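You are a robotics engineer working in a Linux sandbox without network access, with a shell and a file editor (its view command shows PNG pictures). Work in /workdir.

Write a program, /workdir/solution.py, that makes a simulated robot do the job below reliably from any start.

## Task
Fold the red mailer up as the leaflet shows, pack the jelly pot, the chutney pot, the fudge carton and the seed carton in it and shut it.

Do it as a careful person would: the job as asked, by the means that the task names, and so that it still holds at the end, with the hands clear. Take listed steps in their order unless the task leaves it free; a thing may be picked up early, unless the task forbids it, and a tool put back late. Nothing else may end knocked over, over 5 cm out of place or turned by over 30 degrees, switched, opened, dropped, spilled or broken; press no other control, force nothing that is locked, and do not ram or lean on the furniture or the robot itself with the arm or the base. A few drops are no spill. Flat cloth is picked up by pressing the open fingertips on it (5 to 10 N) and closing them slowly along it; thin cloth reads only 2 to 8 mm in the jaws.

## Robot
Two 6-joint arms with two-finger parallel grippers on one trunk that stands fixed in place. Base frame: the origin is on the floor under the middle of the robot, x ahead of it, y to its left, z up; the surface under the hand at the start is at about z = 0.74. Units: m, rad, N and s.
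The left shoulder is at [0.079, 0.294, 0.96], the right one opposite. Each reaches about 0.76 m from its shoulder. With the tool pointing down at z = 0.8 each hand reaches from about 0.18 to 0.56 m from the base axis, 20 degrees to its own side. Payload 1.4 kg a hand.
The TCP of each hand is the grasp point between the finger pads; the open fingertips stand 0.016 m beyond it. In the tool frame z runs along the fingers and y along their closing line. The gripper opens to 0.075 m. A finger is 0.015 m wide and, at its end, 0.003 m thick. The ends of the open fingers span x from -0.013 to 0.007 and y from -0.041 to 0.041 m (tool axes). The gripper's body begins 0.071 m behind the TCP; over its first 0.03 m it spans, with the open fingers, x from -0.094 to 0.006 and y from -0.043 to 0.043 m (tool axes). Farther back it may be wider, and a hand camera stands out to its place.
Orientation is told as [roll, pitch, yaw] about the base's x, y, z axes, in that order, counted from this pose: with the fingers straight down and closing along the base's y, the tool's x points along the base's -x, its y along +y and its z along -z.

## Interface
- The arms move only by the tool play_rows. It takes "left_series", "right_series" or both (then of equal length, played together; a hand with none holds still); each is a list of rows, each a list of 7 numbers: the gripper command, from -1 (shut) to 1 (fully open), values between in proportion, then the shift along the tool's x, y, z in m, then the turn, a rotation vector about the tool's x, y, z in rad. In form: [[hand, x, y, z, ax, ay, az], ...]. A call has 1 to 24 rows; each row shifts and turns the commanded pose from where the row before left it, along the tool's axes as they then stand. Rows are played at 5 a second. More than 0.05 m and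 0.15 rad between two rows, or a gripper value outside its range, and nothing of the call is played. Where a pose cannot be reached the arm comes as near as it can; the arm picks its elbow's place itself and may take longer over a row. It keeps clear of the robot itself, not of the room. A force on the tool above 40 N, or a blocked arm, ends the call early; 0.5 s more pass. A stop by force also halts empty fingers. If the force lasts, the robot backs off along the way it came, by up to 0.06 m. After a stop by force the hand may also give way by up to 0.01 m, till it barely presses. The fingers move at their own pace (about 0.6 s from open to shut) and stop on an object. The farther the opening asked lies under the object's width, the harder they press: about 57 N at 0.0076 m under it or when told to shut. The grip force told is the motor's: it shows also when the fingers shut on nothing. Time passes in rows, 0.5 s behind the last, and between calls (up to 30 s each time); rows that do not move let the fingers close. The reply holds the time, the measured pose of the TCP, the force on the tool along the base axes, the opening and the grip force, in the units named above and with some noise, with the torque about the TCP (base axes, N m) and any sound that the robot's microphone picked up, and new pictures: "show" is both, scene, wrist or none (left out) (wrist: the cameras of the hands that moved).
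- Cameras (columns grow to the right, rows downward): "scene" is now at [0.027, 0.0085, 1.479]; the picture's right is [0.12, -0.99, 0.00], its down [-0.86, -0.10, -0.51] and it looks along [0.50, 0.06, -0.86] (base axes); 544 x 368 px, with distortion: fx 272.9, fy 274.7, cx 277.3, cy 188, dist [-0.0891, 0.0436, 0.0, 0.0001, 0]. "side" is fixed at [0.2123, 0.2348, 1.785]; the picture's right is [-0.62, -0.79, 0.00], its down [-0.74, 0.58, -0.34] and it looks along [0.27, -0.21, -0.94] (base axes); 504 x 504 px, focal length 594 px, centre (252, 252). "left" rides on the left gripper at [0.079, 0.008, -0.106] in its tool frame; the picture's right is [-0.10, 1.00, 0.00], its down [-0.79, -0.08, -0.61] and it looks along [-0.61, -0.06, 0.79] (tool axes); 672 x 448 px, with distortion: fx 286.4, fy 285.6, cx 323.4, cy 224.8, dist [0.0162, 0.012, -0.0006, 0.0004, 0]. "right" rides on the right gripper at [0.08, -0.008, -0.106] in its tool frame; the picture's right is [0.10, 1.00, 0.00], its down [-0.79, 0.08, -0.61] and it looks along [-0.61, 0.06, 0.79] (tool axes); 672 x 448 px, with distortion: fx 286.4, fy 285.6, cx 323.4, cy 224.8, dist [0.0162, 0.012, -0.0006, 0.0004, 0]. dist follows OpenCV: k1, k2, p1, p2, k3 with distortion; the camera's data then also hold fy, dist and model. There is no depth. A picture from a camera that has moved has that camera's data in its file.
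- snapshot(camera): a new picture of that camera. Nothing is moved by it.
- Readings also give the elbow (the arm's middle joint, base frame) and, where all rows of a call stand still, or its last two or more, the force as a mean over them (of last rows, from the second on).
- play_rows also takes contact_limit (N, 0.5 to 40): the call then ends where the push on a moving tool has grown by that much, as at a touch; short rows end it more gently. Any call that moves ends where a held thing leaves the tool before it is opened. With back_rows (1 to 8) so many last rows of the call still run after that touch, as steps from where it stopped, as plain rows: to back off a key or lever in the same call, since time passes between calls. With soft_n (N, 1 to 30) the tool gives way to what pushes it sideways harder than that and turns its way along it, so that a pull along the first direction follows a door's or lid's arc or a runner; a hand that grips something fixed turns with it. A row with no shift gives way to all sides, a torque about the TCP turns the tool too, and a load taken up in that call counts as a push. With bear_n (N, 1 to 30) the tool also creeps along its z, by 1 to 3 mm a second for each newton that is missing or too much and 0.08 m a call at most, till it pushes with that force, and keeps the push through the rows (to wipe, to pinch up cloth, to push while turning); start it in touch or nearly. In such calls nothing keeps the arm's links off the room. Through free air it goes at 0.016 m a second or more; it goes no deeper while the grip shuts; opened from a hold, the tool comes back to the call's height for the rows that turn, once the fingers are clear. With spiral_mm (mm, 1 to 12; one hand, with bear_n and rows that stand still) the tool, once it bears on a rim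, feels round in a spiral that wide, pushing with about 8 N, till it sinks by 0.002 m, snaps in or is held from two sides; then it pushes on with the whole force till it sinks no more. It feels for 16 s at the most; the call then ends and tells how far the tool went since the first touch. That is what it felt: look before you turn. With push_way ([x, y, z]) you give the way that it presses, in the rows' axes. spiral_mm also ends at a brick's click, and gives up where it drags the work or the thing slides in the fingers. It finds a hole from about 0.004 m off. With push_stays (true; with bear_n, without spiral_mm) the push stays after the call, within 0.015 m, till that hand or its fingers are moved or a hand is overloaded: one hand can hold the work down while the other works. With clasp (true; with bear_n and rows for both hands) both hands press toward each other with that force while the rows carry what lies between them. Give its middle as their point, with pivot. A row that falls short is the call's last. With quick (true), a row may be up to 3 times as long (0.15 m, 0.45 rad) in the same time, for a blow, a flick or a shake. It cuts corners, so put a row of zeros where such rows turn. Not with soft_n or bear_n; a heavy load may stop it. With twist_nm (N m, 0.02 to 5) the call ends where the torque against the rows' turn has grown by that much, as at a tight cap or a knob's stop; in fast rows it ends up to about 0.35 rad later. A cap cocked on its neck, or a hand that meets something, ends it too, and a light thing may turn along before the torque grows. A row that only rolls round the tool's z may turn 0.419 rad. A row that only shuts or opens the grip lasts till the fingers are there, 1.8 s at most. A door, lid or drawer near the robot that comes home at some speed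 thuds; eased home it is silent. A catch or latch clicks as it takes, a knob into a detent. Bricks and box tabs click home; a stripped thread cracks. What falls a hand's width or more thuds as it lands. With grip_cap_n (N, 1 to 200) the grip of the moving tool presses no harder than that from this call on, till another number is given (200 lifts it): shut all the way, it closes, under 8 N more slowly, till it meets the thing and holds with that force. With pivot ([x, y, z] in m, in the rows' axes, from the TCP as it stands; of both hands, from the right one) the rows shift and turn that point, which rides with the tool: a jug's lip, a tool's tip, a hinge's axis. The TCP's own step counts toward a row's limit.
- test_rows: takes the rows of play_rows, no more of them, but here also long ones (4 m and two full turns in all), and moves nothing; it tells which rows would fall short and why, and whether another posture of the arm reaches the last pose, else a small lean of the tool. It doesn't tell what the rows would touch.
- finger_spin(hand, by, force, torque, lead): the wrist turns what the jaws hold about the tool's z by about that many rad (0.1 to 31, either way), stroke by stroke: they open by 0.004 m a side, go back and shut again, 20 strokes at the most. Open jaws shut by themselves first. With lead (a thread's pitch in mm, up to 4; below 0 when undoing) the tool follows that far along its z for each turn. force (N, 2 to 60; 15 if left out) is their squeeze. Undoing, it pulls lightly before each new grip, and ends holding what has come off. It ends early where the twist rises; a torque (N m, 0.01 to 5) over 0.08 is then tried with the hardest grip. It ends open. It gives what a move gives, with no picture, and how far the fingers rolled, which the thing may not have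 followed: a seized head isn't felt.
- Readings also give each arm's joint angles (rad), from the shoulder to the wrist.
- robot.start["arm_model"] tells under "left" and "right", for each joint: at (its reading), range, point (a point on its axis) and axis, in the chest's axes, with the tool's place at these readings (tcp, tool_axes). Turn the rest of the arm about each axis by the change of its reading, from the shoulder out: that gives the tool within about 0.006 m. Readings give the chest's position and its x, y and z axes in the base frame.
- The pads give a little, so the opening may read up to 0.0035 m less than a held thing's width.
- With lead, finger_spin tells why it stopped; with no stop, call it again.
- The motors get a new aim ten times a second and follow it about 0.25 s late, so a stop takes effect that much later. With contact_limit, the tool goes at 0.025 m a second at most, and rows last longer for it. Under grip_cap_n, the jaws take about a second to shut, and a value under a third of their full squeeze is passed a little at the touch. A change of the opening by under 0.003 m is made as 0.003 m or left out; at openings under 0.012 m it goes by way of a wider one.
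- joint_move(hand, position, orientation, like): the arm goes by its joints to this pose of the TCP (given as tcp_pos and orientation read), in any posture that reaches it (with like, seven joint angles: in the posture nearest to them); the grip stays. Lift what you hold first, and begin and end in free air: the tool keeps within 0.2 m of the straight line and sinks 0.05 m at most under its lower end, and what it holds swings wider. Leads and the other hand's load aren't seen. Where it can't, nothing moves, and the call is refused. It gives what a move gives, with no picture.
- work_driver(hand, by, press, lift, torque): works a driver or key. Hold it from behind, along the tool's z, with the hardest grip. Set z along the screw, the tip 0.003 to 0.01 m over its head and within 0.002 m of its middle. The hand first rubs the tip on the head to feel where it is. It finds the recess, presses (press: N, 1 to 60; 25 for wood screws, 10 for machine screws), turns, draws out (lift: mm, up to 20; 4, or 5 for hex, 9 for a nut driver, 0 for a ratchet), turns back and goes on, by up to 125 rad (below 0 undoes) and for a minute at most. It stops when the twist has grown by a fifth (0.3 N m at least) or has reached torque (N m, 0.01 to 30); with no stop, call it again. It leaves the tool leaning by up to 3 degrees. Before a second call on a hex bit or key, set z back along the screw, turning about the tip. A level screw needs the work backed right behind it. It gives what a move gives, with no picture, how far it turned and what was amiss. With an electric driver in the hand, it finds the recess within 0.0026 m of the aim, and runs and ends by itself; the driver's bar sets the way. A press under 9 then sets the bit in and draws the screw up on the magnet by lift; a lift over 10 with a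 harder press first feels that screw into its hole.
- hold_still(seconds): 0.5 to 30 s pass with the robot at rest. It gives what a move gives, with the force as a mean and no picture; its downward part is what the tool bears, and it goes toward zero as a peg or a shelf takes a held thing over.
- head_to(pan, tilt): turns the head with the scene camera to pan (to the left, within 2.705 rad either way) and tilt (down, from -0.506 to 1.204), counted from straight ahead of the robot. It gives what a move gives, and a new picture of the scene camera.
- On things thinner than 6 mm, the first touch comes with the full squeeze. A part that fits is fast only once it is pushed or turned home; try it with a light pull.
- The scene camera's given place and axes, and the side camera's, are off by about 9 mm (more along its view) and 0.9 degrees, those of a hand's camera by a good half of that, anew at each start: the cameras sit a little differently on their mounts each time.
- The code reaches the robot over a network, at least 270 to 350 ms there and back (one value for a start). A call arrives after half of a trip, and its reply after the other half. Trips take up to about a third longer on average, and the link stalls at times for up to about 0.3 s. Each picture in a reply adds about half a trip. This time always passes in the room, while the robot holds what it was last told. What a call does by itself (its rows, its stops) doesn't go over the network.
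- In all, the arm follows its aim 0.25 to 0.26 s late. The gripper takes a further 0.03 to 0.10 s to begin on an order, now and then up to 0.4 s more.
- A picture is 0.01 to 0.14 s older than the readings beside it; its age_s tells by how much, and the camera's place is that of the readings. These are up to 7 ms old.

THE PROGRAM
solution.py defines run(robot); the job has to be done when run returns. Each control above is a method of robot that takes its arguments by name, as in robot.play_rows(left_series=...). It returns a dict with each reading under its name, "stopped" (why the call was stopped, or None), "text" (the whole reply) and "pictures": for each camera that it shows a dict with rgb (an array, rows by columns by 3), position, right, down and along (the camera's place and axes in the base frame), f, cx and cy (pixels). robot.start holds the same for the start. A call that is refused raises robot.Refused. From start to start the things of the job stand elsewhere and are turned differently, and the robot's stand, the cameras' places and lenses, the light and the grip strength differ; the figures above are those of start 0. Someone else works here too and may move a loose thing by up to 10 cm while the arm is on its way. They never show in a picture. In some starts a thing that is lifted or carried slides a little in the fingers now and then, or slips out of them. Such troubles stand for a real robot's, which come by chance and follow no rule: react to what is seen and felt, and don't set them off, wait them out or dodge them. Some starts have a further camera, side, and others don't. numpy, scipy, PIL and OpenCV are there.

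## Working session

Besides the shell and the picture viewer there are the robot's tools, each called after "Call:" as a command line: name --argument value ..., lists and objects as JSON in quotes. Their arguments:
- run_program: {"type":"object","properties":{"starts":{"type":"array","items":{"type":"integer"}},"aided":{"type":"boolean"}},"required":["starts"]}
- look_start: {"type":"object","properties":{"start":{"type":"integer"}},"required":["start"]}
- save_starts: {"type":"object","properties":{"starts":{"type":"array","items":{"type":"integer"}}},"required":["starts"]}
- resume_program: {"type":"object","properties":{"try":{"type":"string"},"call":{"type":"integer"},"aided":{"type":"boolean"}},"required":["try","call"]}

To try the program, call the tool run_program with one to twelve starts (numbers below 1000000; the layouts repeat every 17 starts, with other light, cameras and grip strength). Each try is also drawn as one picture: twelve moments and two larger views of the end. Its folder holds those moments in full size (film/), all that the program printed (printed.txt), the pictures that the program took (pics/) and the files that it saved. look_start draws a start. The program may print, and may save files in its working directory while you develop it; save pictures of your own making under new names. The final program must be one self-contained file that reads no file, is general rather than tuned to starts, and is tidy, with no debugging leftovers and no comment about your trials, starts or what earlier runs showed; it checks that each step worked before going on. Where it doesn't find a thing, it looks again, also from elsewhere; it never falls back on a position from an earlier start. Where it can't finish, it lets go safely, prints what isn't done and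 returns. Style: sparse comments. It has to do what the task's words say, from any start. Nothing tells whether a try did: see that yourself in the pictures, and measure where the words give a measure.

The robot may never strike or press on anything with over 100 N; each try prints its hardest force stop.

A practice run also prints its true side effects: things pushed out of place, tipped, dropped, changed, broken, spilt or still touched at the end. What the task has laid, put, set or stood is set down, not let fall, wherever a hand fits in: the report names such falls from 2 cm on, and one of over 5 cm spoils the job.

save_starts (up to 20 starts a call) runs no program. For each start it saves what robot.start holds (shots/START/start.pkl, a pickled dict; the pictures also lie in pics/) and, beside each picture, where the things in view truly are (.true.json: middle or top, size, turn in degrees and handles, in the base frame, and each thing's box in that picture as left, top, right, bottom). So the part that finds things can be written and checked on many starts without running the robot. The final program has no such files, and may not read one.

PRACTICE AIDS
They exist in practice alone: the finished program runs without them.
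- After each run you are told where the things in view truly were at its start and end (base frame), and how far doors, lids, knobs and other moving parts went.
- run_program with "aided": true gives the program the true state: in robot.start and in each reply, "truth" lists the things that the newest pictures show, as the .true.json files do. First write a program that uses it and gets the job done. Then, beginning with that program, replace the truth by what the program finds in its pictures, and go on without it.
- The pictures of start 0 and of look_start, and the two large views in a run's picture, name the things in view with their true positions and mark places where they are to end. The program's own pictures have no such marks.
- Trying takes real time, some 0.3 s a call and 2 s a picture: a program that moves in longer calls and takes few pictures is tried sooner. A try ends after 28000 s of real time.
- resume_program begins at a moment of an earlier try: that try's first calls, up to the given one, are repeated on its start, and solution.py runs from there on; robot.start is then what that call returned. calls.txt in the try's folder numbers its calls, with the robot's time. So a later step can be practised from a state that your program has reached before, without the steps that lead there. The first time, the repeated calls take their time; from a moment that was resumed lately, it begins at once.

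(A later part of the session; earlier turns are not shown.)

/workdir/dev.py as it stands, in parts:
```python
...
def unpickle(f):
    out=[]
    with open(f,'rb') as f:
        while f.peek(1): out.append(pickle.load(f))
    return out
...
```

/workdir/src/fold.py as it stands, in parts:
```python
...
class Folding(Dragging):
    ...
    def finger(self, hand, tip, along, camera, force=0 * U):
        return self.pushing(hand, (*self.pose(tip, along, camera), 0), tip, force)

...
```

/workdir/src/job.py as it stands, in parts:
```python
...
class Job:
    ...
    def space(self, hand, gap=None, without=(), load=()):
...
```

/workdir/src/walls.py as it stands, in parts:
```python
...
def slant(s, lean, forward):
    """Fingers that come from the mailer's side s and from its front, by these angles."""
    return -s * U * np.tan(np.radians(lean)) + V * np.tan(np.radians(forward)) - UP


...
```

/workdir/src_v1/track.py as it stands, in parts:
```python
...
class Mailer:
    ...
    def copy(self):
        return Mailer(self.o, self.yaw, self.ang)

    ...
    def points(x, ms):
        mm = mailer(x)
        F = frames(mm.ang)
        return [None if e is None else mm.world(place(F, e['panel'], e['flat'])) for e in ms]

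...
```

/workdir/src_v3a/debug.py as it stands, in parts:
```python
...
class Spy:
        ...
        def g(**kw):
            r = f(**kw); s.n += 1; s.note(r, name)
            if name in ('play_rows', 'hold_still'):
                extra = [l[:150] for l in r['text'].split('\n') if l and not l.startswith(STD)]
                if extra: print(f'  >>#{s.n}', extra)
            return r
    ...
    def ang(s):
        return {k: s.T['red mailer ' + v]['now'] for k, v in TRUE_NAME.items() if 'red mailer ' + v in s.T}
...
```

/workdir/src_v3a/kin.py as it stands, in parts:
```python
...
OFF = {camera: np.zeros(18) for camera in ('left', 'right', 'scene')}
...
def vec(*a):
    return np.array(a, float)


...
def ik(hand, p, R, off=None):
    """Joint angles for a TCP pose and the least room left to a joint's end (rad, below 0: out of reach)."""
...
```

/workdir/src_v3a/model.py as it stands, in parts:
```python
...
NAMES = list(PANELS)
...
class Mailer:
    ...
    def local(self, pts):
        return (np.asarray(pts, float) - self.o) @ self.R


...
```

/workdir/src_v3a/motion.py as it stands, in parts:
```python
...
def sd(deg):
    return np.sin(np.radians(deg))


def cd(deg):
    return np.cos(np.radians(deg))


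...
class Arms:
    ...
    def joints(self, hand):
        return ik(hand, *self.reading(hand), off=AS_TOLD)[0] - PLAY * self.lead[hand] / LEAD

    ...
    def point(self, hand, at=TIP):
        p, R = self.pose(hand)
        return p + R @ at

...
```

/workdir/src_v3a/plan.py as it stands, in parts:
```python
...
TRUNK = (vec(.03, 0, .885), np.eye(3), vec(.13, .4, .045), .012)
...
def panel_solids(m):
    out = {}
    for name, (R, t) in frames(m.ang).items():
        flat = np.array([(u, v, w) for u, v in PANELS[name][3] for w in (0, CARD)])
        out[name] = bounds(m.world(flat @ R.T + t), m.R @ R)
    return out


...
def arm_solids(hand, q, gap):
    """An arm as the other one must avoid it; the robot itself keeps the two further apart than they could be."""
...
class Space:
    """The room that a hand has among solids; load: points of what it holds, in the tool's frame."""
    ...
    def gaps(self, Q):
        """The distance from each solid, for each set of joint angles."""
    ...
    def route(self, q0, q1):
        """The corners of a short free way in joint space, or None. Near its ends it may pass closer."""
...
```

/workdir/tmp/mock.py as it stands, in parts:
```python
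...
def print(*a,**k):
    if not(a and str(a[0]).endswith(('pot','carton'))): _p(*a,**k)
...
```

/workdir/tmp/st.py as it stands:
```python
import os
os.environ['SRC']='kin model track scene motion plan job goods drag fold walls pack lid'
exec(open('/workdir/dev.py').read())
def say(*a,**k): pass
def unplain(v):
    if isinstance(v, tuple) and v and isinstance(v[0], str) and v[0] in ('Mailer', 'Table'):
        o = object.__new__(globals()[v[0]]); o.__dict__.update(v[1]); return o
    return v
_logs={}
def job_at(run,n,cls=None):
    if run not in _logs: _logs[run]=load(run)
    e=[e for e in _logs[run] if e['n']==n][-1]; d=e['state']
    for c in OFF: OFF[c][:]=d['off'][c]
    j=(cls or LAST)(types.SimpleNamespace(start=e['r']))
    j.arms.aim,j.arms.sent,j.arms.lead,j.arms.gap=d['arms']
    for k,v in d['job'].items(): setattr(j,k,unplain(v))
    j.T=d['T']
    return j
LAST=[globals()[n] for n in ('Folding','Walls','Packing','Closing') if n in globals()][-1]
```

```bash
cd /workdir && cat tmp/mock.py; cat > tmp/l1.py <<'E'
exec(open('/workdir/tmp/st.py').read())
for run,n in (('065_start0',432),('065_start0',453),('065_start7',432),('065_start1',442),('065_start11',444),('065_start6',427)):
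    j=job_at(run,n); s=-1; hand='left'
    j.box=[l for l in unpickle(f'/workdir/runs/{run}/state.pkl') if l['n']==n+1][0]['job']['box']; j.box=unplain(j.box)
    def at(angle, r=.09):
        return j.finger(hand, vec(s * .04, .0575 + r * sd(angle), .06 + r * cd(angle)), slant(s, 20, 62), -V)
    sp=j.space(hand,0); q,room=ik(hand,*at(-40,.11)[:2]); g=sp.gaps(q[None])[0]
    names=['TOP','TRUNK','n1','n2']+list(j.goods)+NAMES+['leaf']+[f'arm{i}' for i in range(20)]
    print(run,n,j.box.o,round(j.box.yaw),round(j.box.ang['lid']),round(j.box.ang['back']),np.degrees(q),round(room,2),[(names[k],round(g[k]*1e3)) for k in np.argsort(g)[:4]])
E
python3 tmp/l1.py
```

```text
# kinematic dry run: mock.py RUN N FROMSTAGE
exec(open('/workdir/tmp/st.py').read())
import traceback
class Fake:
    Refused=RuntimeError
    def __init__(s,r): s.r=dict(r); s.r['stopped']=None; s.r['text']=''; s.r['heard']=None; s.start=s.r; s.n=0; s.t=0; s.job=None; s.worst={}; s.T={}; s.hold=None; s.watch=os.environ.get('W')
    def play_rows(s,**kw):
        s.n+=1; r=dict(s.r); n=0
        for h in SIDE:
            rows=kw.get(h+'_series')
            if not rows: continue
            n=len(rows); assert 1<=n<=24
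            p=np.array(r[h+'_tcp_pos']); R=Rot.from_euler('xyz',r[h+'_orientation']).as_matrix()@R0
            for row in rows:
                assert np.linalg.norm(row[1:4])<=.05 and np.linalg.norm(row[4:])<=.15 and np.isfinite(row).all()
                p=p+R@row[1:4]; R=R@rotv(row[4:]); q,room=ik(h,p,R,off=AS_TOLD)
                if room<.03: s.flag('reach',h,room,np.degrees(q).round())
                o=OTHER[h]; gap=(row[0]+1)/2*OPEN
                g=Space(h,gap,[TRUNK]+arm_solids(o,s.job.arms.joints(o),r[o+'_finger_gap'])).gaps(q[None])[0]
                if g.min()<.002: s.flag('self',h,g.min(),g.argmin())
                if s.job.box and s.watch:
                    sol=panel_solids(s.job.box); nm=list(sol); sp=Space(h,gap,list(sol.values())); sp.points=sp.points[sp.points[:,2]<-.05]; sp.radii=sp.radii[-len(sp.points)-12:]
                    g=sp.gaps(q[None])[0]
                    if g.min()<.003: s.flag('body '+nm[g.argmin()],h,g.min(),'')
            r[h+'_tcp_pos']=p; r[h+'_orientation']=Rot.from_matrix(R@R0).as_euler('xyz'); r[h+'_finger_gap']=max(gap,s.hold or .002)
        s.t+=n*.2+.9; r['t']=s.t; s.r=r; return r
    def flag(s,kind,h,v,more):
        st=[f.name for f in traceback.extract_stack() if f.name not in('<module>','<lambda>','play','move','flag','play_rows','until','fold')]
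        k=(kind,h,'/'.join(st[-3:]))
        if v<s.worst.get(k,(9,))[0]: s.worst[k]=(v,more)
    def hold_still(s,seconds): s.n+=1; s.t+=seconds+.4; return s.r
class M(Closing):
    def pushing(s,hand,pose,tip,force): return pose
    def look(s,*g):
        s.robot.n+=3; s.robot.t+=2.5; s.box=Mailer(s.box.o,s.box.yaw,{**s.box.ang,**(g[0] if g else {})})
    def view(s,c): return None
    def find_goods(s,*w): s.goods={k:v for k,v in s.all_goods.items() if k not in s.packed}
    def seat(s,h): super().seat(h); return True
    def prise(s): super().prise(); return True
    def take(s,name,hand,heading,tilt,size): s.robot.hold=size; super().take(name,hand,heading,tilt,size)
    def carry(s,name,hand,tilt,size,at,heading,high): super().carry(name,hand,tilt,size,at,heading,high); s.robot.hold=None; s.all_goods[name]=(at,heading)
_p=print
def print(*a,**k):
    if not(a and str(a[0]).endswith(('pot','carton'))): _p(*a,**k)
def match_good(view,name,near,reach=0): return 0,near,J.all_goods[name][1]
def mock(run,n,first,change=None):
    global J
    j0=job_at(run,n); f=Fake(j0.arms.now); J=j=M(f); f.job=j
    for k in ('box','table','goods','packed'): setattr(j,k,getattr(j0,k))
    j.all_goods=dict(j.goods); L,R='left','right'
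    if change: change(j)
    steps=[('ends', j.end_walls), ('turn', j.face_robot),('earsR', lambda:j.ears(R)), ('earsL', lambda:j.ears(L)),('sides', j.side_walls),('pack', j.pack_all), ('flaps', j.fold_lid_flaps), ('shut', j.shut_lid),('aside',j.aside)]
    for name,fn in steps[[s[0] for s in steps].index(first):]:
        t0=time.time(); fn(); print(name,f.n,f'{f.t:.0f}s cpu {time.time()-t0:.0f}',end=' | ')
    print()
    for k,v in f.worst.items(): print('  ',k,f'{v[0]:.3f}',v[1])
if len(sys.argv)>1: mock(sys.argv[1],int(sys.argv[2]),sys.argv[3])
065_start0 432 [0.41 0.   0.74] -88 8 91 [ 49.21   6.64 141.13 -22.59 126.28  44.31] 0.59 [('TRUNK', 36), ('arm10', 47), ('lid', 49), ('tuck', 52)]
065_start0 453 [ 0.4  -0.03  0.74] -85 6 91 [ 54.48  10.91 134.54 -16.45 133.08  50.54] 0.71 [('TRUNK', 30), ('arm10', 48), ('lid', 53), ('tuck', 55)]
065_start7 432 [ 0.41 -0.    0.74] -87 8 90 [ 48.94   8.07 139.38 -22.38 123.52  42.58] 0.62 [('TRUNK', 35), ('arm10', 49), ('lid', 52), ('tuck', 54)]
065_start1 442 [ 0.41 -0.    0.74] -89 9 91 [ 49.58   6.3  141.02 -23.39 125.97  43.16] 0.59 [('TRUNK', 33), ('arm10', 47), ('lid', 49), ('tuck', 51)]
065_start11 444 [ 0.41 -0.    0.74] -87 7 91 [ 48.66   5.77 141.78 -22.6  122.62  47.47] 0.58 [('TRUNK', 34), ('arm10', 44), ('lid', 50), ('arm5', 52)]
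065_start6 427 [ 0.41 -0.01  0.74] -91 10 91 [ 46.15   8.51 140.   -22.92 119.24  42.47] 0.61 [('TRUNK', 37), ('lid', 46), ('tuck', 48), ('arm10', 48)]
```

```bash
cd /workdir && cat >> tmp/l1.py <<'E'
    q0=j.arms.joints(hand); g=sp.gaps(q0[None])[0]; t=time.time(); r=sp.route(q0,q)
    print('   from',np.degrees(q0),j.box.local(j.arms.point(hand)),[(names[k],round(g[k]*1e3)) for k in np.argsort(g)[:4]], r is not None, round(time.time()-t,1))
E
python3 tmp/l1.py
```

```text
065_start0 432 [0.41 0.   0.74] -88 8 91 [ 49.21   6.64 141.13 -22.59 126.28  44.31] 0.59 [('TRUNK', 36), ('arm10', 47), ('lid', 49), ('tuck', 52)]
   from [ 19.22  25.99 111.19  29.25  67.29 -67.84] [-0.14  0.02  0.07] [('wingL', -2), ('tuck', 2), ('lid', 5), ('bearL', 30)] False 4.7
065_start0 453 [ 0.4  -0.03  0.74] -85 6 91 [ 54.48  10.91 134.54 -16.45 133.08  50.54] 0.71 [('TRUNK', 30), ('arm10', 48), ('lid', 53), ('tuck', 55)]
   from [-52.75   4.23 101.16  64.62  93.51   7.  ] [-0.58 -0.11  0.22] [('TRUNK', 113), ('n1', 141), ('TOP', 217), ('jelly pot', 233)] True 0.8
065_start7 432 [ 0.41 -0.    0.74] -87 8 90 [ 48.94   8.07 139.38 -22.38 123.52  42.58] 0.62 [('TRUNK', 35), ('arm10', 49), ('lid', 52), ('tuck', 54)]
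   from [ 19.13  26.01 110.75  28.43  63.52 -69.32] [-0.14  0.02  0.07] [('wingL', 1), ('tuck', 5), ('lid', 9), ('bearL', 29)] False 4.6
065_start1 442 [ 0.41 -0.    0.74] -89 9 91 [ 49.58   6.3  141.02 -23.39 125.97  43.16] 0.59 [('TRUNK', 33), ('arm10', 47), ('lid', 49), ('tuck', 51)]
   from [ 19.13  24.77 113.16  27.13  66.41 -70.55] [-0.14  0.02  0.07] [('wingL', 3), ('tuck', 7), ('lid', 10), ('bearL', 32)] False 4.8
065_start11 444 [ 0.41 -0.    0.74] -87 7 91 [ 48.66   5.77 141.78 -22.6  122.62  47.47] 0.58 [('TRUNK', 34), ('arm10', 44), ('lid', 50), ('arm5', 52)]
   from [ 17.42  24.18 114.48  26.53  62.07 -65.93] [-0.14  0.02  0.07] [('wingL', 1), ('tuck', 6), ('lid', 7), ('bearL', 31)] False 4.8
065_start6 427 [ 0.41 -0.01  0.74] -91 10 91 [ 46.15   8.51 140.   -22.92 119.24  42.47] 0.61 [('TRUNK', 37), ('lid', 46), ('tuck', 48), ('arm10', 48)]
   from [ 18.23  27.65 108.24  32.78  64.16 -67.85] [-0.14  0.01  0.07] [('wingL', 0), ('tuck', 3), ('lid', 10), ('bearL', 32)] True 2.0
```

```bash
cd /workdir && for s in 16 11; do echo "--- $s"; ./lg 065_start$s sideL pack | grep -v "^ File\|^ ~\|^blank\|^ f()\|^ act()\|^ self\." | cut -c1-200| head -64; done
```

```text
--- 16
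== sideL@439
#444 tipped l[-244 -1 10] F[-0.6 0.1 0.6] g0 r[104 21 34] F[-0.3 0.5 -0.4] g2 | M[1 -5 13] y2 t5 | back=89 lid=-17 outerR=3
#446 down l[-209 -2 9] F[1.9 0.7 -1 ] g0 r[98 23 27] F[0.8 -0.5 -7.1] g2 | M[1 -2 2] y2 t0 | back=91 bearR=90 outerR=1 outerL=9 topL=4 innerL=4
 look#449 d[1 2] y0.2 sh0.62 0s 
 look#453 d[-1 -1] y-0.9 sh0.56 0s 
#453 upright l[-125 9 88] F[2.8 1.3 -1.2] g40 | M[1 1 2] y1 t0 | bearR=93 bearL=89 outerL=84 topL=6 innerL=6
#454 rolled l[-85 -1 34] F[-1.4 -0.6 -2.2] g40 | M[5 -5 1] y5 t0 | bearR=97 fearL=96 outerL=90 topL=99 innerL=34
#455 deep l[-87 0 15] F[-0.5 -0.4 -1.6] g28 | M[5 -5 1] y5 t0 | fearL=93 innerL=60
#456 0 0.028 l[-87 0 16] F[-0.3 0.4 -0.8] g28 | M[5 -5 2] y5 t0 | 
 >>#457 ['stopped in row 2 (left hand): the held thing left the tool; the commanded pose is now the measured one']
#458 4 0.022 l[-90 3 17] F[-0.4 -0.2 -0.2] g21 | M[5 -3 2] y4 t0 | fearL=90 topL=86 innerL=80
 >>#459 ['stopped in row 2 (left hand): the held thing left the tool; the commanded pose is now the measured one']
#460 9 0.016 l[-95 5 17] F[0.3 -0.5 -0.4] g14 | M[2 -3 2] y4 t0 | bearR=95 topL=72 innerL=102
#461 9 0.011 l[-96 5 17] F[0.4 0.1 -1.6] g14 | M[1 -2 2] y3 t0 | fearR=95
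#462 4 0 l[-103 6 18] F[0.6 0.4 -2.7] g10 | M[-3 -3 2] y3 t0 | fearR=93 bearR=94 topL=70 innerL=109
#463 0 0 l[-104 7 17] F[0.1 -0.3 -0.6] g9 | M[-4 -2 2] y2 t0 | topL=73 innerL=107
 >>#464 ['heard: click, click']
#465 dragged l[-105 9 6] F[-1.1 2.4 -12 ] g9 | M[-4 -2 1] y2 t0 | topL=82 innerL=98
 look#470 d[1 2] y-0.6 sh0.61 1s topL=82-74 fearL=90+12 
#470 let go l[-103 -26 68] F[-0.4 -0.5 2 ] g32 | M[-1 -2 2] y1 t0 | 
 look#473 d[1 2] y-0.7 sh0.63 1s topL=82-74 fearL=90+12 
 look#478 d[2 2] y-0.7 sh0.54 0s topL=82-72 fearL=90+11 
#478 upright l[-74 0 77] F[3.3 1.3 -2.8] g75 | M[-2 -2 2] y1 t0 | bearR=95
#479 rolled l[-82 -11 28] F[0.4 -0.3 0.8] g40 | M[2 -3 2] y2 t0 | fearR=96 bearR=98
#480 deep l[-97 -11 7] F[-0.4 -0.2 1.8] g28 | M[2 -4 2] y3 t0 | 
#481 0 0.028 l[-94 -5 9] F[-0.1 -0.1 1.8] g28 | M[2 -4 2] y3 t0 | 
#482 4 0.022 l[-95 -2 12] F[-0.2 -0.2 1.3] g22 | M[2 -4 2] y3 t0 | 
#483 9 0.016 l[-96 -2 13] F[-0.3 0 0.4] g16 | M[1 -4 2] y2 t0 | 
#484 9 0.011 l[-99 -1 13] F[0.3 0.3 -0.6] g14 | M[-2 -4 2] y2 t0 | innerL=97
#485 4 0 l[-110 2 14] F[0.9 -0.5 -0.3] g9 | M[-11 -2 4] y1 t1 | fearR=92 bearR=94 topL=84
#486 0 0 l[-107 3 14] F[0.1 -0.5 0.9] g9 | M[-7 -3 3] y1 t1 | 
#488 dragged l[-108 5 5] F[-0.8 3.7 -14.3] g9 | M[-7 -3 2] | innerL=95
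 look#493 d[1 1] y0.5 sh0.58 1s innerL=94+8 topL=85-76 fearL=90+11 
#493 let go l[-101 -32 68] F[-0.3 -0.2 1.3] g32 |  
 look#496 d[1 1] y0.3 sh0.62 1s innerL=94+12 topL=85-76 fearL=90+11 
 look#501 d[2 2] y-0.6 sh0.50 2s innerL=94+14 topL=85-75 fearL=90+12 
#501 upright l[-74 0 75] F[2.6 0.5 -1 ] g75 | M[-2 -2 2] y1 t0 | bearR=96
#502 rolled l[-85 -12 26] F[0.9 -0.1 0.6] g40 | M[-1 -3 2] y1 t0 | fearR=95
#503 deep l[-97 -11 8] F[0.2 0.5 -0.8] g28 | M[-5 4 2] y-3 t0 | bearR=92
#504 0 0.028 l[-99 -7 8] F[0.5 -0.2 2.3] g28 | M[-6 4 2] y-3 t0 | 
#505 4 0.022 l[-99 -5 9] F[0.6 0.4 0.3] g22 | M[-5 5 2] y-3 t0 | 
#506 9 0.016 l[-101 -5 10] F[0.5 0.7 -0.2] g16 | M[-4 5 2] y-3 t0 | 
#507 9 0.011 l[-103 -5 9] F[1.9 1.7 -4.1] g13 | M[-5 6 4] y-3 t1 | 
#508 4 0 l[-111 -5 12] F[1.4 1 -2.7] g9 | M[-11 7 6] y-2 t1 | topL=86
#509 0 0 l[-107 -7 11] F[0.1 1 -0.5] g8 | M[-7 5 4] y-2 t1 | innerL=93
#511 dragged l[-108 -6 4] F[-0.8 4.6 -15.3] g9 | M[-7 4 3] y-3 t1 | 
 look#516 d[0 2] y0.5 sh0.59 0s innerL=93-17 topL=86-78 fearL=90+13 
#516 let go l[-100 -52 70] F[-0.5 -0.7 2.3] g32 | M[0 -2 2] y-1 t1 | 
 look#519 d[1 2] y0.4 sh0.61 1s innerL=93-16 topL=86-79 fearL=90+12 
 look#524 d[2 3] y0.0 sh0.44 2s innerL=93-16 topL=86-78 fearL=90+12 bearR=94-6 
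#524 upright l[-74 -1 74] F[3.9 1.3 -2.4] g75 | M[-2 -3 3] y-0 t1 | 
#525 rolled l[-84 -14 27] F[1.2 0.6 -1 ] g40 | M[0 -7 2] y2 t0 | fearR=96 bearR=96
#526 deep l[-97 -11 6] F[0.1 0.3 -0.4] g28 | M[-5 -5 2] | bearR=93
#527 0 0.028 l[-97 -6 7] F[0.3 -0.4 2.5] g28 | M[-6 -3 2] y-1 t0 | 
#528 4 0.022 l[-99 -3 10] F[-0.2 -0.7 2.7] g22 | M[-5 -2 2] y-1 t0 | 
#529 9 0.016 l[-101 -3 10] F[0.3 0.4 0.1] g16 | M[-5 -2 2] y-1 t0 | 
#530 9 0.011 l[-103 -4 10] F[0.9 0.9 -1.5] g13 | M[-5 -2 3] y-1 t1 | 
#531 4 0 l[-111 -3 11] F[1.2 0.5 -1.4] g9 | M[-12 -1 4] y-1 t1 | bearR=91
#532 0 0 l[-109 -2 12] F[0.2 0.3 0.5] g8 | M[-9 -1 4] y-1 t1 | 
#534 dragged l[-110 -2 4] F[-0.8 4.1 -14.6] g9 | M[-9 -2 2] y-2 t1 | 
 look#539 d[2 2] y0.7 sh0.59 1s innerL=92-31 topL=87-78 fearL=90+12 
#539 let go l[-103 -39 70] F[-0.5 -0.3 1.8] g32 | M[-2 -2 2] y-1 t0 | 
 look#542 d[1 2] y0.6 sh0.59 1s innerL=92-30 topL=87-78 fearL=90+12 
 look#547 d[1 3] y-0.3 sh0.46 2s innerL=92-30 topL=87-78 fearL=90+12 
--- 11
== sideL@454
 look#458 d[-0 2] y0.0 sh0.69 0s lid=8-11 back=82+8 
#463 pinch r[98 25 32] F[-0.2 1.1 -1.5] g2 | M[-2 -2 3] y-0 t1 | back=82 lid=8 fearR=97
#464 ear held r[97 23 30] F[0 1.1 -8.9] g2 | M[-2 -2 3] y-0 t1 | 
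 look#466 d[-1 1] y-0.9 sh0.69 0s lid=8-11 back=83+8 
#471 tipped l[-245 1 10] F[-0.2 -0.4 0.1] g0 r[102 25 40] F[-0.7 1.3 -0.7] g2 | M[-4 7 17] y-5 t5 | bearR=84 outerR=2
#473 down l[-211 2 9] F[2.4 0.2 -1.2] g0 r[105 26 30] F[-0.5 -0.1 -8.2] g2 | M[1 16 2] y-8 t0 | outerL=9 topL=5 innerL=5
 look#476 d[-0 0] y0.9 sh0.51 2s back=84+7 bearR=83+9 
 look#480 d[-0 -1] y-0.4 sh0.50 3s topL=2+6 innerL=1-11 fearL=97-7 wingL=72-72 bearR=80+9 WRONG
#480 upright l[-128 -15 84] F[4.6 2.3 -1.5] g40 |  bearR=80 bearL=89 outerL=85 topL=2 innerL=1 wingL=72
#481 rolled l[-114 -12 26] F[2.7 1.2 -4.2] g40 | M[26 -8 2] y9 t1 | bearR=92 outerL=90 topL=4 innerL=3
#482 deep l[-115 0 16] F[2.7 -0.5 -1 ] g28 | M[25 -6 2] y8 t0 | 
#483 deep l[-115 -7 11] F[2.5 0.2 -4 ] g27 | M[26 -6 2] y8 t0 | bearL=90
#484 deep l[-115 -13 3] F[2.2 -0.8 -3.5] g28 | M[26 -6 2] y9 t0 | 
Trying again: the inner wall does not go down
 at roll:1781 roll_side:1745
 look#492 d[-6 3] y-1.3 sh0.57 0s 
 look#495 d[-5 4] y-0.5 sh0.55 0s lid=7-9 back=82+7 
#500 pinch r[103 22 29] F[0 -1.1 1.2] g2 | M[5 -3 2] | tuck=-1 bearR=91 topL=1 innerL=1
#501 ear held r[101 19 27] F[0.2 -0.6 -5.4] g2 | M[4 -5 2] y1 t0 | back=84
 look#503 d[-1 1] y-1.5 sh0.65 0s lid=7-9 back=84+7 bearR=91-7 
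 look#509 d[0 1] y-0.9 sh0.58 0s innerL=2+10 wingL=90-20 bearR=91-8 WRONG
#509 upright l[-117 5 85] F[4 1.3 -2.8] g40 | M[0 -1 2] y1 t0 | topL=4 wingL=90
#510 rolled l[-106 22 65] F[4.9 4.2 -16.6] g39 | M[16 8 1] y-2 t0 | fearR=100 bearR=92 fearL=112 bearL=99 topL=12 innerL=6 wingL=136
#511 deep l[-99 21 63] F[4.8 8.9 -23.7] g28 | M[16 8 1] y-2 t0 | fearL=110 topL=16 innerL=8 wingL=144
#512 deep l[-99 21 61] F[5 9.2 -27 ] g27 | M[16 8 1] y-2 t0 | topL=18 innerL=6
#513 deep l[-99 21 61] F[5 8.9 -28.9] g28 | M[16 8 1] y-2 t0 | topL=21 innerL=2
Trying again: the inner wall does not go down
 at roll:1781 roll_side:1745
 look#522 d[-1 1] y-0.8 sh0.73 0s 
 look#525 d[-1 3] y-0.3 sh0.65 0s lid=8-9 back=82+7 
#530 pinch r[99 25 33] F[-0.2 0.5 -1.3] g2 | M[0 -3 3] y0 t1 | back=82 fearR=97 bearR=91 topL=8
#531 ear held r[99 21 29] F[-0.3 1.8 -10.1] g2 | M[0 -3 2] | back=86
 look#533 d[-1 1] y-1.1 sh0.74 0s lid=8-9 back=86+6 
 look#540 d[2 0] y-0.3 sh0.61 0s 
#540 upright l[-118 4 86] F[1.4 0.2 -1.2] g40 | M[-2 0 2] | fearL=97 bearL=89 outerL=88 wingL=91
 >>#541 ['stopped in row 11 (left hand): the force on the tool passed its limit at 40 N (the readings are from after the stop); the commanded pose is now the me']
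Trying again: stopped in row 11 (left hand): the force on the tool passed its limit at 40 N (the readings are from after the stop)
 at roll:1781 roll_side:1735 move:780 play:762
 look#549 d[-3 1] y-0.4 sh0.62 5s 
 look#553 d[-3 3] y0.8 sh0.62 0s lid=8-9 back=73+15 
#557 pinch r[101 26 32] F[0 -0.9 1 ] g2 | M[0 -1 2] y-2 t0 | back=73 bearR=88 outerR=0 outerL=50 innerL=0 wingL=83
#558 ear held r[101 23 29] F[-0 0.2 -8.4] g2 | M[0 -1 2] y-2 t0 | back=75
 look#560 d[0 1] y-0.1 sh0.70 0s lid=8-9 back=75+7 
 look#568 d[-1 2] y-1.2 sh0.59 0s innerL=2-9 
#568 upright l[-119 1 92] F[3.8 1.8 -3 ] g40 | M[1 -1 2] y1 t0 | outerL=86 topL=10 innerL=2 wingL=86
#569 rolled l[-114 -13 19] F[1.2 -0.6 0.8] g40 | M[33 -18 2] y12 t0 | bearR=103 topL=11
#570 deep l[-112 -2 14] F[2.3 -0.7 -0.9] g28 | M[30 -12 2] y8 t0 | bearR=100 outerL=90
#571 deep l[-111 -9 5] F[1.4 -0.8 -1.2] g28 | M[31 -13 1] y9 t0 | bearL=91
#572 deep l[-111 -14 3] F[1.3 0.1 -5 ] g28 | M[32 -14 2] y9 t0 | 
Trying again: the inner wall does not go down
 at roll:1781 roll_side:1745
 look#581 d[-1 1] y-0.3 sh0.69 5s 
 look#584 d[0 3] y0.6 sh0.63 0s lid=8-9 back=75+8 
#589 pinch r[99 30 38] F[0.2 2.1 -2.9] g2 | M[-4 3 2] y-4 t0 | bearR=87
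#590 ear held r[99 24 30] F[0 0 -8.3] g2 | M[-4 5 2] y-5 t0 | back=87
 look#592 d[1 2] y-0.3 sh0.69 0s lid=8-9 back=87+6 
 look#600 d[2 0] y0.2 sh0.61 0s wingL=92-6 
#600 upright l[-118 14 86] F[3 0.7 -1.7] g40 | M[-2 0 3] y-0 t1 | bearR=89 bearL=89 outerL=88 topL=9 wingL=92
#601 rolled l[-119 -12 17] F[1.5 -0.2 0.7] g40 | M[30 -14 2] y9 t0 | bearR=102 outerL=87 topL=11
#602 deep l[-118 -1 16] F[3 -0.4 -1.8] g28 | M[28 -9 2] y6 t0 | bearR=100 outerL=88 topL=10
#603 deep l[-118 -4 11] F[2.6 0.1 -4.5] g28 | M[28 -9 2] y6 t0 | 
#604 deep l[-117 -4 10] F[2.3 -0.7 -5.8] g27 | M[28 -9 2] y6 t0 | innerL=-1
Trying again: the inner wall does not go down
```

```bash
cd /workdir && cat > tmp/l2.py <<'E'
exec(open('/workdir/tmp/st.py').read())
import itertools
J=[]
for run,n in (('065_start0',432),('065_start0',453),('065_start11',444),('065_start6',427)):
    j=job_at(run,n); J.append((j,{c:o.copy() for c,o in OFF.items()}))
s=-1; hand='left'; res=[]
for u,r,lean,fw,cam in itertools.product((-.02,0,.02,.04),(.11,.14),(20,35,50,60),(45,55,62,70),('back','out')):
    worst=9; lid=9; reach=9
    for j,off in J:
        for c in OFF: OFF[c][:]=off[c]
        P=[j.finger(hand, vec(u, .0575 + rr * sd(a), .06 + rr * cd(a)), slant(s, lean, fw), -V if cam=='back' else s*U) for a,rr in ((-25,r),(-10,r),(10,r),(33,r))]
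        Q,free=zip(*[ik(hand,*p[:2]) for p in P]); reach=min(reach,*free)
        g=Space(hand,0,[TRUNK]+arm_solids('right',j.arms.joints('right'),.002)).gaps(np.array(Q)); worst=min(worst,g.min())
        for q,a in zip(Q[1:],(-10,10,33)):
            m=Mailer(j.box.o,j.box.yaw,{**j.box.ang,'back':90,'lid':-a}); sp=Space(hand,0,list(panel_solids(m).values())); k=sp.points[:,2]<-.02; sp.points=sp.points[k]; sp.radii=np.r_[sp.radii[:len(k)][k],sp.radii[len(k):]]
            lid=min(lid,sp.gaps(q[None]).min())
    res.append((u,r,lean,fw,cam,round(worst*1e3),round(lid*1e3),round(reach,2)))
for x in res:
    if x[5]>15 and x[6]>3 and x[7]>.15 and x[0]>=0: print(x)
E
python3 tmp/l2.py
```

```text
(0, 0.14, 20, 45, 'back', 26, 11, np.float64(0.98))
(0, 0.14, 35, 45, 'back', 28, 5, np.float64(0.87))
(0, 0.14, 35, 55, 'back', 19, 7, np.float64(0.75))
(0, 0.14, 50, 45, 'out', 23, 4, np.float64(0.72))
(0, 0.14, 60, 55, 'out', 26, 5, np.float64(0.56))
```

```bash
cd /workdir && sed -i 's/if x\[5\]>15 and x\[6\]>3 and x\[7\]>.15 and x\[0\]>=0: print(x)/if x[5]>4 and x[6]>2 and x[7]>.15 and x[0]>=-.02 and x[1]>.12: print(x)/; s/(20,35,50,60),(45,55,62,70)/(0,10,20,35,50,60),(35,45,55,62)/' tmp/l2.py && python3 tmp/l2.py | sed 's/np.float64//' | paste - - -
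```

```text
(-0.02, 0.14, 0, 35, 'back', 39, 15, (0.39))	(-0.02, 0.14, 0, 45, 'back', 30, 18, (0.76))	(-0.02, 0.14, 0, 55, 'back', 23, 20, (0.71))
(-0.02, 0.14, 0, 62, 'back', 21, 23, (0.6))	(-0.02, 0.14, 10, 35, 'back', 48, 14, (0.63))	(-0.02, 0.14, 10, 45, 'back', 37, 15, (0.94))
(-0.02, 0.14, 10, 55, 'back', 27, 18, (0.81))	(-0.02, 0.14, 10, 62, 'back', 23, 21, (0.68))	(-0.02, 0.14, 20, 35, 'back', 48, 9, (0.78))
(-0.02, 0.14, 20, 45, 'back', 43, 11, (0.97))	(-0.02, 0.14, 20, 55, 'back', 27, 16, (0.84))	(-0.02, 0.14, 20, 62, 'back', 18, 18, (0.75))
(-0.02, 0.14, 35, 35, 'out', 24, 7, (0.93))	(-0.02, 0.14, 35, 45, 'back', 47, 5, (0.82))	(-0.02, 0.14, 35, 45, 'out', 11, 10, (0.83))
(-0.02, 0.14, 35, 55, 'back', 36, 7, (0.7))	(-0.02, 0.14, 35, 62, 'back', 20, 12, (0.62))	(-0.02, 0.14, 50, 45, 'out', 40, 4, (0.66))
(-0.02, 0.14, 50, 55, 'out', 24, 10, (0.59))	(-0.02, 0.14, 50, 62, 'out', 7, 15, (0.57))	(-0.02, 0.14, 60, 55, 'out', 42, 5, (0.5))
(-0.02, 0.14, 60, 62, 'out', 23, 11, (0.47))	(0, 0.14, 0, 35, 'back', 27, 15, (0.19))	(0, 0.14, 0, 45, 'back', 16, 18, (0.63))
(0, 0.14, 0, 55, 'back', 6, 20, (0.7))	(0, 0.14, 10, 35, 'back', 29, 14, (0.53))	(0, 0.14, 10, 45, 'back', 21, 15, (0.84))
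(0, 0.14, 10, 55, 'back', 7, 18, (0.79))	(0, 0.14, 20, 35, 'back', 28, 9, (0.71))	(0, 0.14, 20, 45, 'back', 26, 11, (0.98))
(0, 0.14, 20, 55, 'back', 9, 16, (0.9))	(0, 0.14, 35, 35, 'out', 11, 7, (0.98))	(0, 0.14, 35, 45, 'back', 28, 5, (0.87))
(0, 0.14, 35, 55, 'back', 19, 7, (0.75))	(0, 0.14, 50, 45, 'out', 23, 4, (0.72))	(0, 0.14, 50, 55, 'out', 5, 10, (0.66))
(0, 0.14, 60, 55, 'out', 26, 5, (0.56))	(0, 0.14, 60, 62, 'out', 7, 11, (0.53))	(0.02, 0.14, 10, 35, 'back', 9, 14, (0.4))
(0.02, 0.14, 10, 45, 'back', 5, 15, (0.73))	(0.02, 0.14, 20, 35, 'back', 9, 9, (0.62))	(0.02, 0.14, 20, 45, 'back', 9, 11, (0.91))
(0.02, 0.14, 35, 45, 'back', 9, 5, (0.93))	(0.02, 0.14, 50, 45, 'out', 9, 4, (0.78))	(0.02, 0.14, 60, 55, 'out', 6, 5, (0.62))
```

```bash
cd /workdir && grep -H "WRONG" runs/065_start*/log.txt | cut -c1-190 | sed 's/runs\/065_//; s/\/log.txt: *//'; grep -c "click" runs/065_start*/log.txt | tr '\n' ' '; ./lg 065_start1 ends turn | sed -n 1,200p | grep -n -A3 -B12 "Trying" | cut -c1-180
```

```text
start0look#461 d[-26 -149] y23.4 sh0.05 2s lid=7+18 bearR=66+25 WRONG
start0look#468 d[-2 1] y-0.2 sh0.61 3s bearR=44+23 WRONG
start1look#224 d[-1 -1] y0.0 sh0.68 1s fearR=-13+16 WRONG
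start11look#236 d[-3 -1] y-0.4 sh0.74 1s fearR=-13+24 fearL=-13+15 WRONG
start11look#480 d[-0 -1] y-0.4 sh0.50 3s topL=2+6 innerL=1-11 fearL=97-7 wingL=72-72 bearR=80+9 WRONG
start11look#509 d[0 1] y-0.9 sh0.58 0s innerL=2+10 wingL=90-20 bearR=91-8 WRONG
start14look#204 d[-1 -0] y0.4 sh0.73 1s fearR=-13+25 WRONG
start16look#220 d[2 -1] y0.2 sh0.75 1s fearL=-14+22 WRONG
start4look#538 d[0 3] y0.2 sh0.56 0s outerL=90+8 wingL=16-17 innerL=100+17 fearL=90+10 topL=80-12 WRONG
start5look#207 d[0 -2] y-0.3 sh0.77 1s fearL=-14+16 WRONG
start7look#460 d[56 -89] y24.6 sh0.11 2s lid=7-28 bearR=66+26 WRONG
start7look#467 d[-0 -0] y0.0 sh0.55 2s bearR=44+23 WRONG
runs/065_start0/log.txt:0 runs/065_start1/log.txt:2 runs/065_start11/log.txt:1 runs/065_start14/log.txt:2 runs/065_start16/log.txt:2 runs/065_start3/log.txt:0 runs/065_start4/log.txt:2 runs/065_start5/log.txt:2 runs/065_start6/log.txt:2 runs/065_start7/log.txt:0 18-#209 front 52 [-22 -91 34] r[-24 -90 33] F[-0.4 3.3 3.6] g0 |  front=45
19-#210 front 69 [-22 -80 42] r[-24 -81 39] F[0.1 5.3 1.8] g0 |  front=58
20-#211 front 86 [-22 -67 46] r[-24 -67 45] F[0.7 5.3 1.3] g0 |  front=78
21-#212 front 103 [-22 -54 46] r[-20 -53 46] F[-0.7 3.6 0.1] g0 |  front=98
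22-#213 front 121 [-22 -40 43] r[-19 -41 45] F[-0.4 4.2 -1.7] g0 |  front=113
23-#214 front 138 [-22 -29 35] r[-19 -29 37] F[-1 2.7 -3.3] g0 |  front=132
24-#215 front 152 [-22 -22 27] r[-19 -25 33] F[-0.3 5.8 -6.5] g0 |  front=138 fearR=-5 fearL=-5
25-#216 front 152 [-22 -22 27] r[-20 -23 29] F[-0.8 7.4 -10.4] g0 |  front=143 fearR=-16 fearL=-16
26-#217 front 152 [-22 -22 27] r[-20 -22 28] F[-0.8 7.7 -10.5] g0 |  fearR=-21 fearL=-21
27-#218 held r[-20 -21 27] F[-0.8 6.6 -9.7] g0 | M[1 2 1] | front=146 fearR=-28 fearL=-28
28- look#224 d[-1 -1] y0.0 sh0.68 1s fearR=-13+16 WRONG
29- >>#226 ['stopped in row 5 (left hand): the force on the tool passed its limit at 40 N (the readings are from after the stop); the commanded pose is now the mea']
30:Trying again: stopped in row 5 (left hand): the force on the tool passed its limit at 40 N (the readings are from after the stop)
31- at raise_back_wall:1505 move:780 play:762
32- look#234 d[-0 -2] y-0.8 sh0.66 0s 
33- look#238 d[-1 0] y-0.6 sh0.65 0s 
```

```bash
cd /workdir && for s in 0 1 4 5 6 7 11 14 16; do echo "--- $s"; grep "look#" runs/065_start$s/log.txt | grep -E "=[-0-9]+[-+][0-9]+" | awk '{printf "%s ", $1; for(i=6;i<=NF;i++) if ($i ~ /=/ && $i !~ /^(top|inner)/) printf "%s ", $i; print ""}' | grep = | sed 's/look//' | head -40 | tr '\n' '|'; echo; done
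```

```text
--- 0
#203 front=31-9 |#461 lid=7+18 bearR=66+25 |#468 bearR=44+23 |
--- 1
#206 front=31-9 |#224 fearR=-13+16 |#501 fearL=90+7 |#505 fearL=90+8 |#513 outerL=90+8 fearL=90+8 |#565 fearR=90+7 |#572 outerR=90+9 |
--- 4
#249 front=30-9 |#534 outerL=90+8 fearL=90+10 |#538 outerL=90+8 wingL=16-17 fearL=90+10 |#547 outerL=90+8 |#604 outerR=90+9 |
--- 5
#189 front=31-9 |#207 fearL=-14+16 |#364 bearL=56-10 |#379 bearR=86-7 |#398 bearR=86-7 |#405 bearR=86-7 |#414 bearR=89-10 |#422 bearR=89-10 |#433 bearR=90-11 |#437 bearR=92-12 |#454 fearR=91+6 fearL=90+8 bearR=90-10 |#458 fearR=91+7 wingL=7-7 fearL=90+8 bearR=90-10 |#467 fearR=90+7 wingL=7-7 fearL=90+8 bearR=90-10 outerL=90+8 |#474 wingL=7-7 |#477 wingL=7-7 |#484 wingL=7-7 |#494 wingL=7-7 |#514 bearR=90-7 |#527 outerR=90+8 |#563 wingL=7-7 |#583 wingL=7-7 |
--- 6
#199 front=30-8 |#326 bearR=87+10 |#345 bearR=87+9 |#353 bearR=87+10 |#360 bearR=87+10 |#375 bearR=87+7 |#391 bearR=87+7 |#411 fearL=99-6 |#466 fearL=90+8 |#470 fearL=90+8 |#479 outerL=90+8 fearL=90+8 |#526 outerR=90+8 fearR=90+8 |#530 outerR=90+9 fearR=90+8 |#539 outerR=90+8 fearR=90+8 |#690 wingR=94+12 |#696 wingR=94+12 |#699 wingR=94+11 |#705 wingR=94+13 |#724 wingR=94+12 |#728 wingR=94+12 |#734 wingR=94+12 |#746 wingR=94+12 |#754 wingR=94+12 |#778 wingR=94+12 |
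--- 7
#200 front=32-9 |#381 bearL=55-9 |#460 lid=7-28 bearR=66+26 |#467 bearR=44+23 |
--- 11
#218 front=32-9 |#236 fearR=-13+24 fearL=-13+15 |#458 lid=8-11 back=82+8 |#466 lid=8-11 back=83+8 |#476 back=84+7 bearR=83+9 |#480 fearL=97-7 wingL=72-72 bearR=80+9 |#495 lid=7-9 back=82+7 |#503 lid=7-9 back=84+7 bearR=91-7 |#509 wingL=90-20 bearR=91-8 |#525 lid=8-9 back=82+7 |#533 lid=8-9 back=86+6 |#553 lid=8-9 back=73+15 |#560 lid=8-9 back=75+7 |#584 lid=8-9 back=75+8 |#592 lid=8-9 back=87+6 |#600 wingL=92-6 |
--- 14
#186 front=32-10 |#204 fearR=-13+25 |#450 fearL=90+10 |#454 fearL=90+10 |#461 outerL=90+9 fearL=90+9 |#505 outerR=90+8 fearR=90+6 |#509 outerR=90+9 fearR=90+7 |#518 outerR=90+9 fearR=90+7 |
--- 16
#202 front=30-6 |#220 fearL=-14+22 |#332 bearR=87+8 |#470 fearL=90+12 |#473 fearL=90+12 |#478 fearL=90+11 |#493 fearL=90+11 |#496 fearL=90+11 |#501 fearL=90+12 |#516 fearL=90+13 |#519 fearL=90+12 |#524 fearL=90+12 bearR=94-6 |#539 fearL=90+12 |#542 fearL=90+12 |#547 fearL=90+12 |#562 fearL=90+13 |#565 fearL=90+13 |
```

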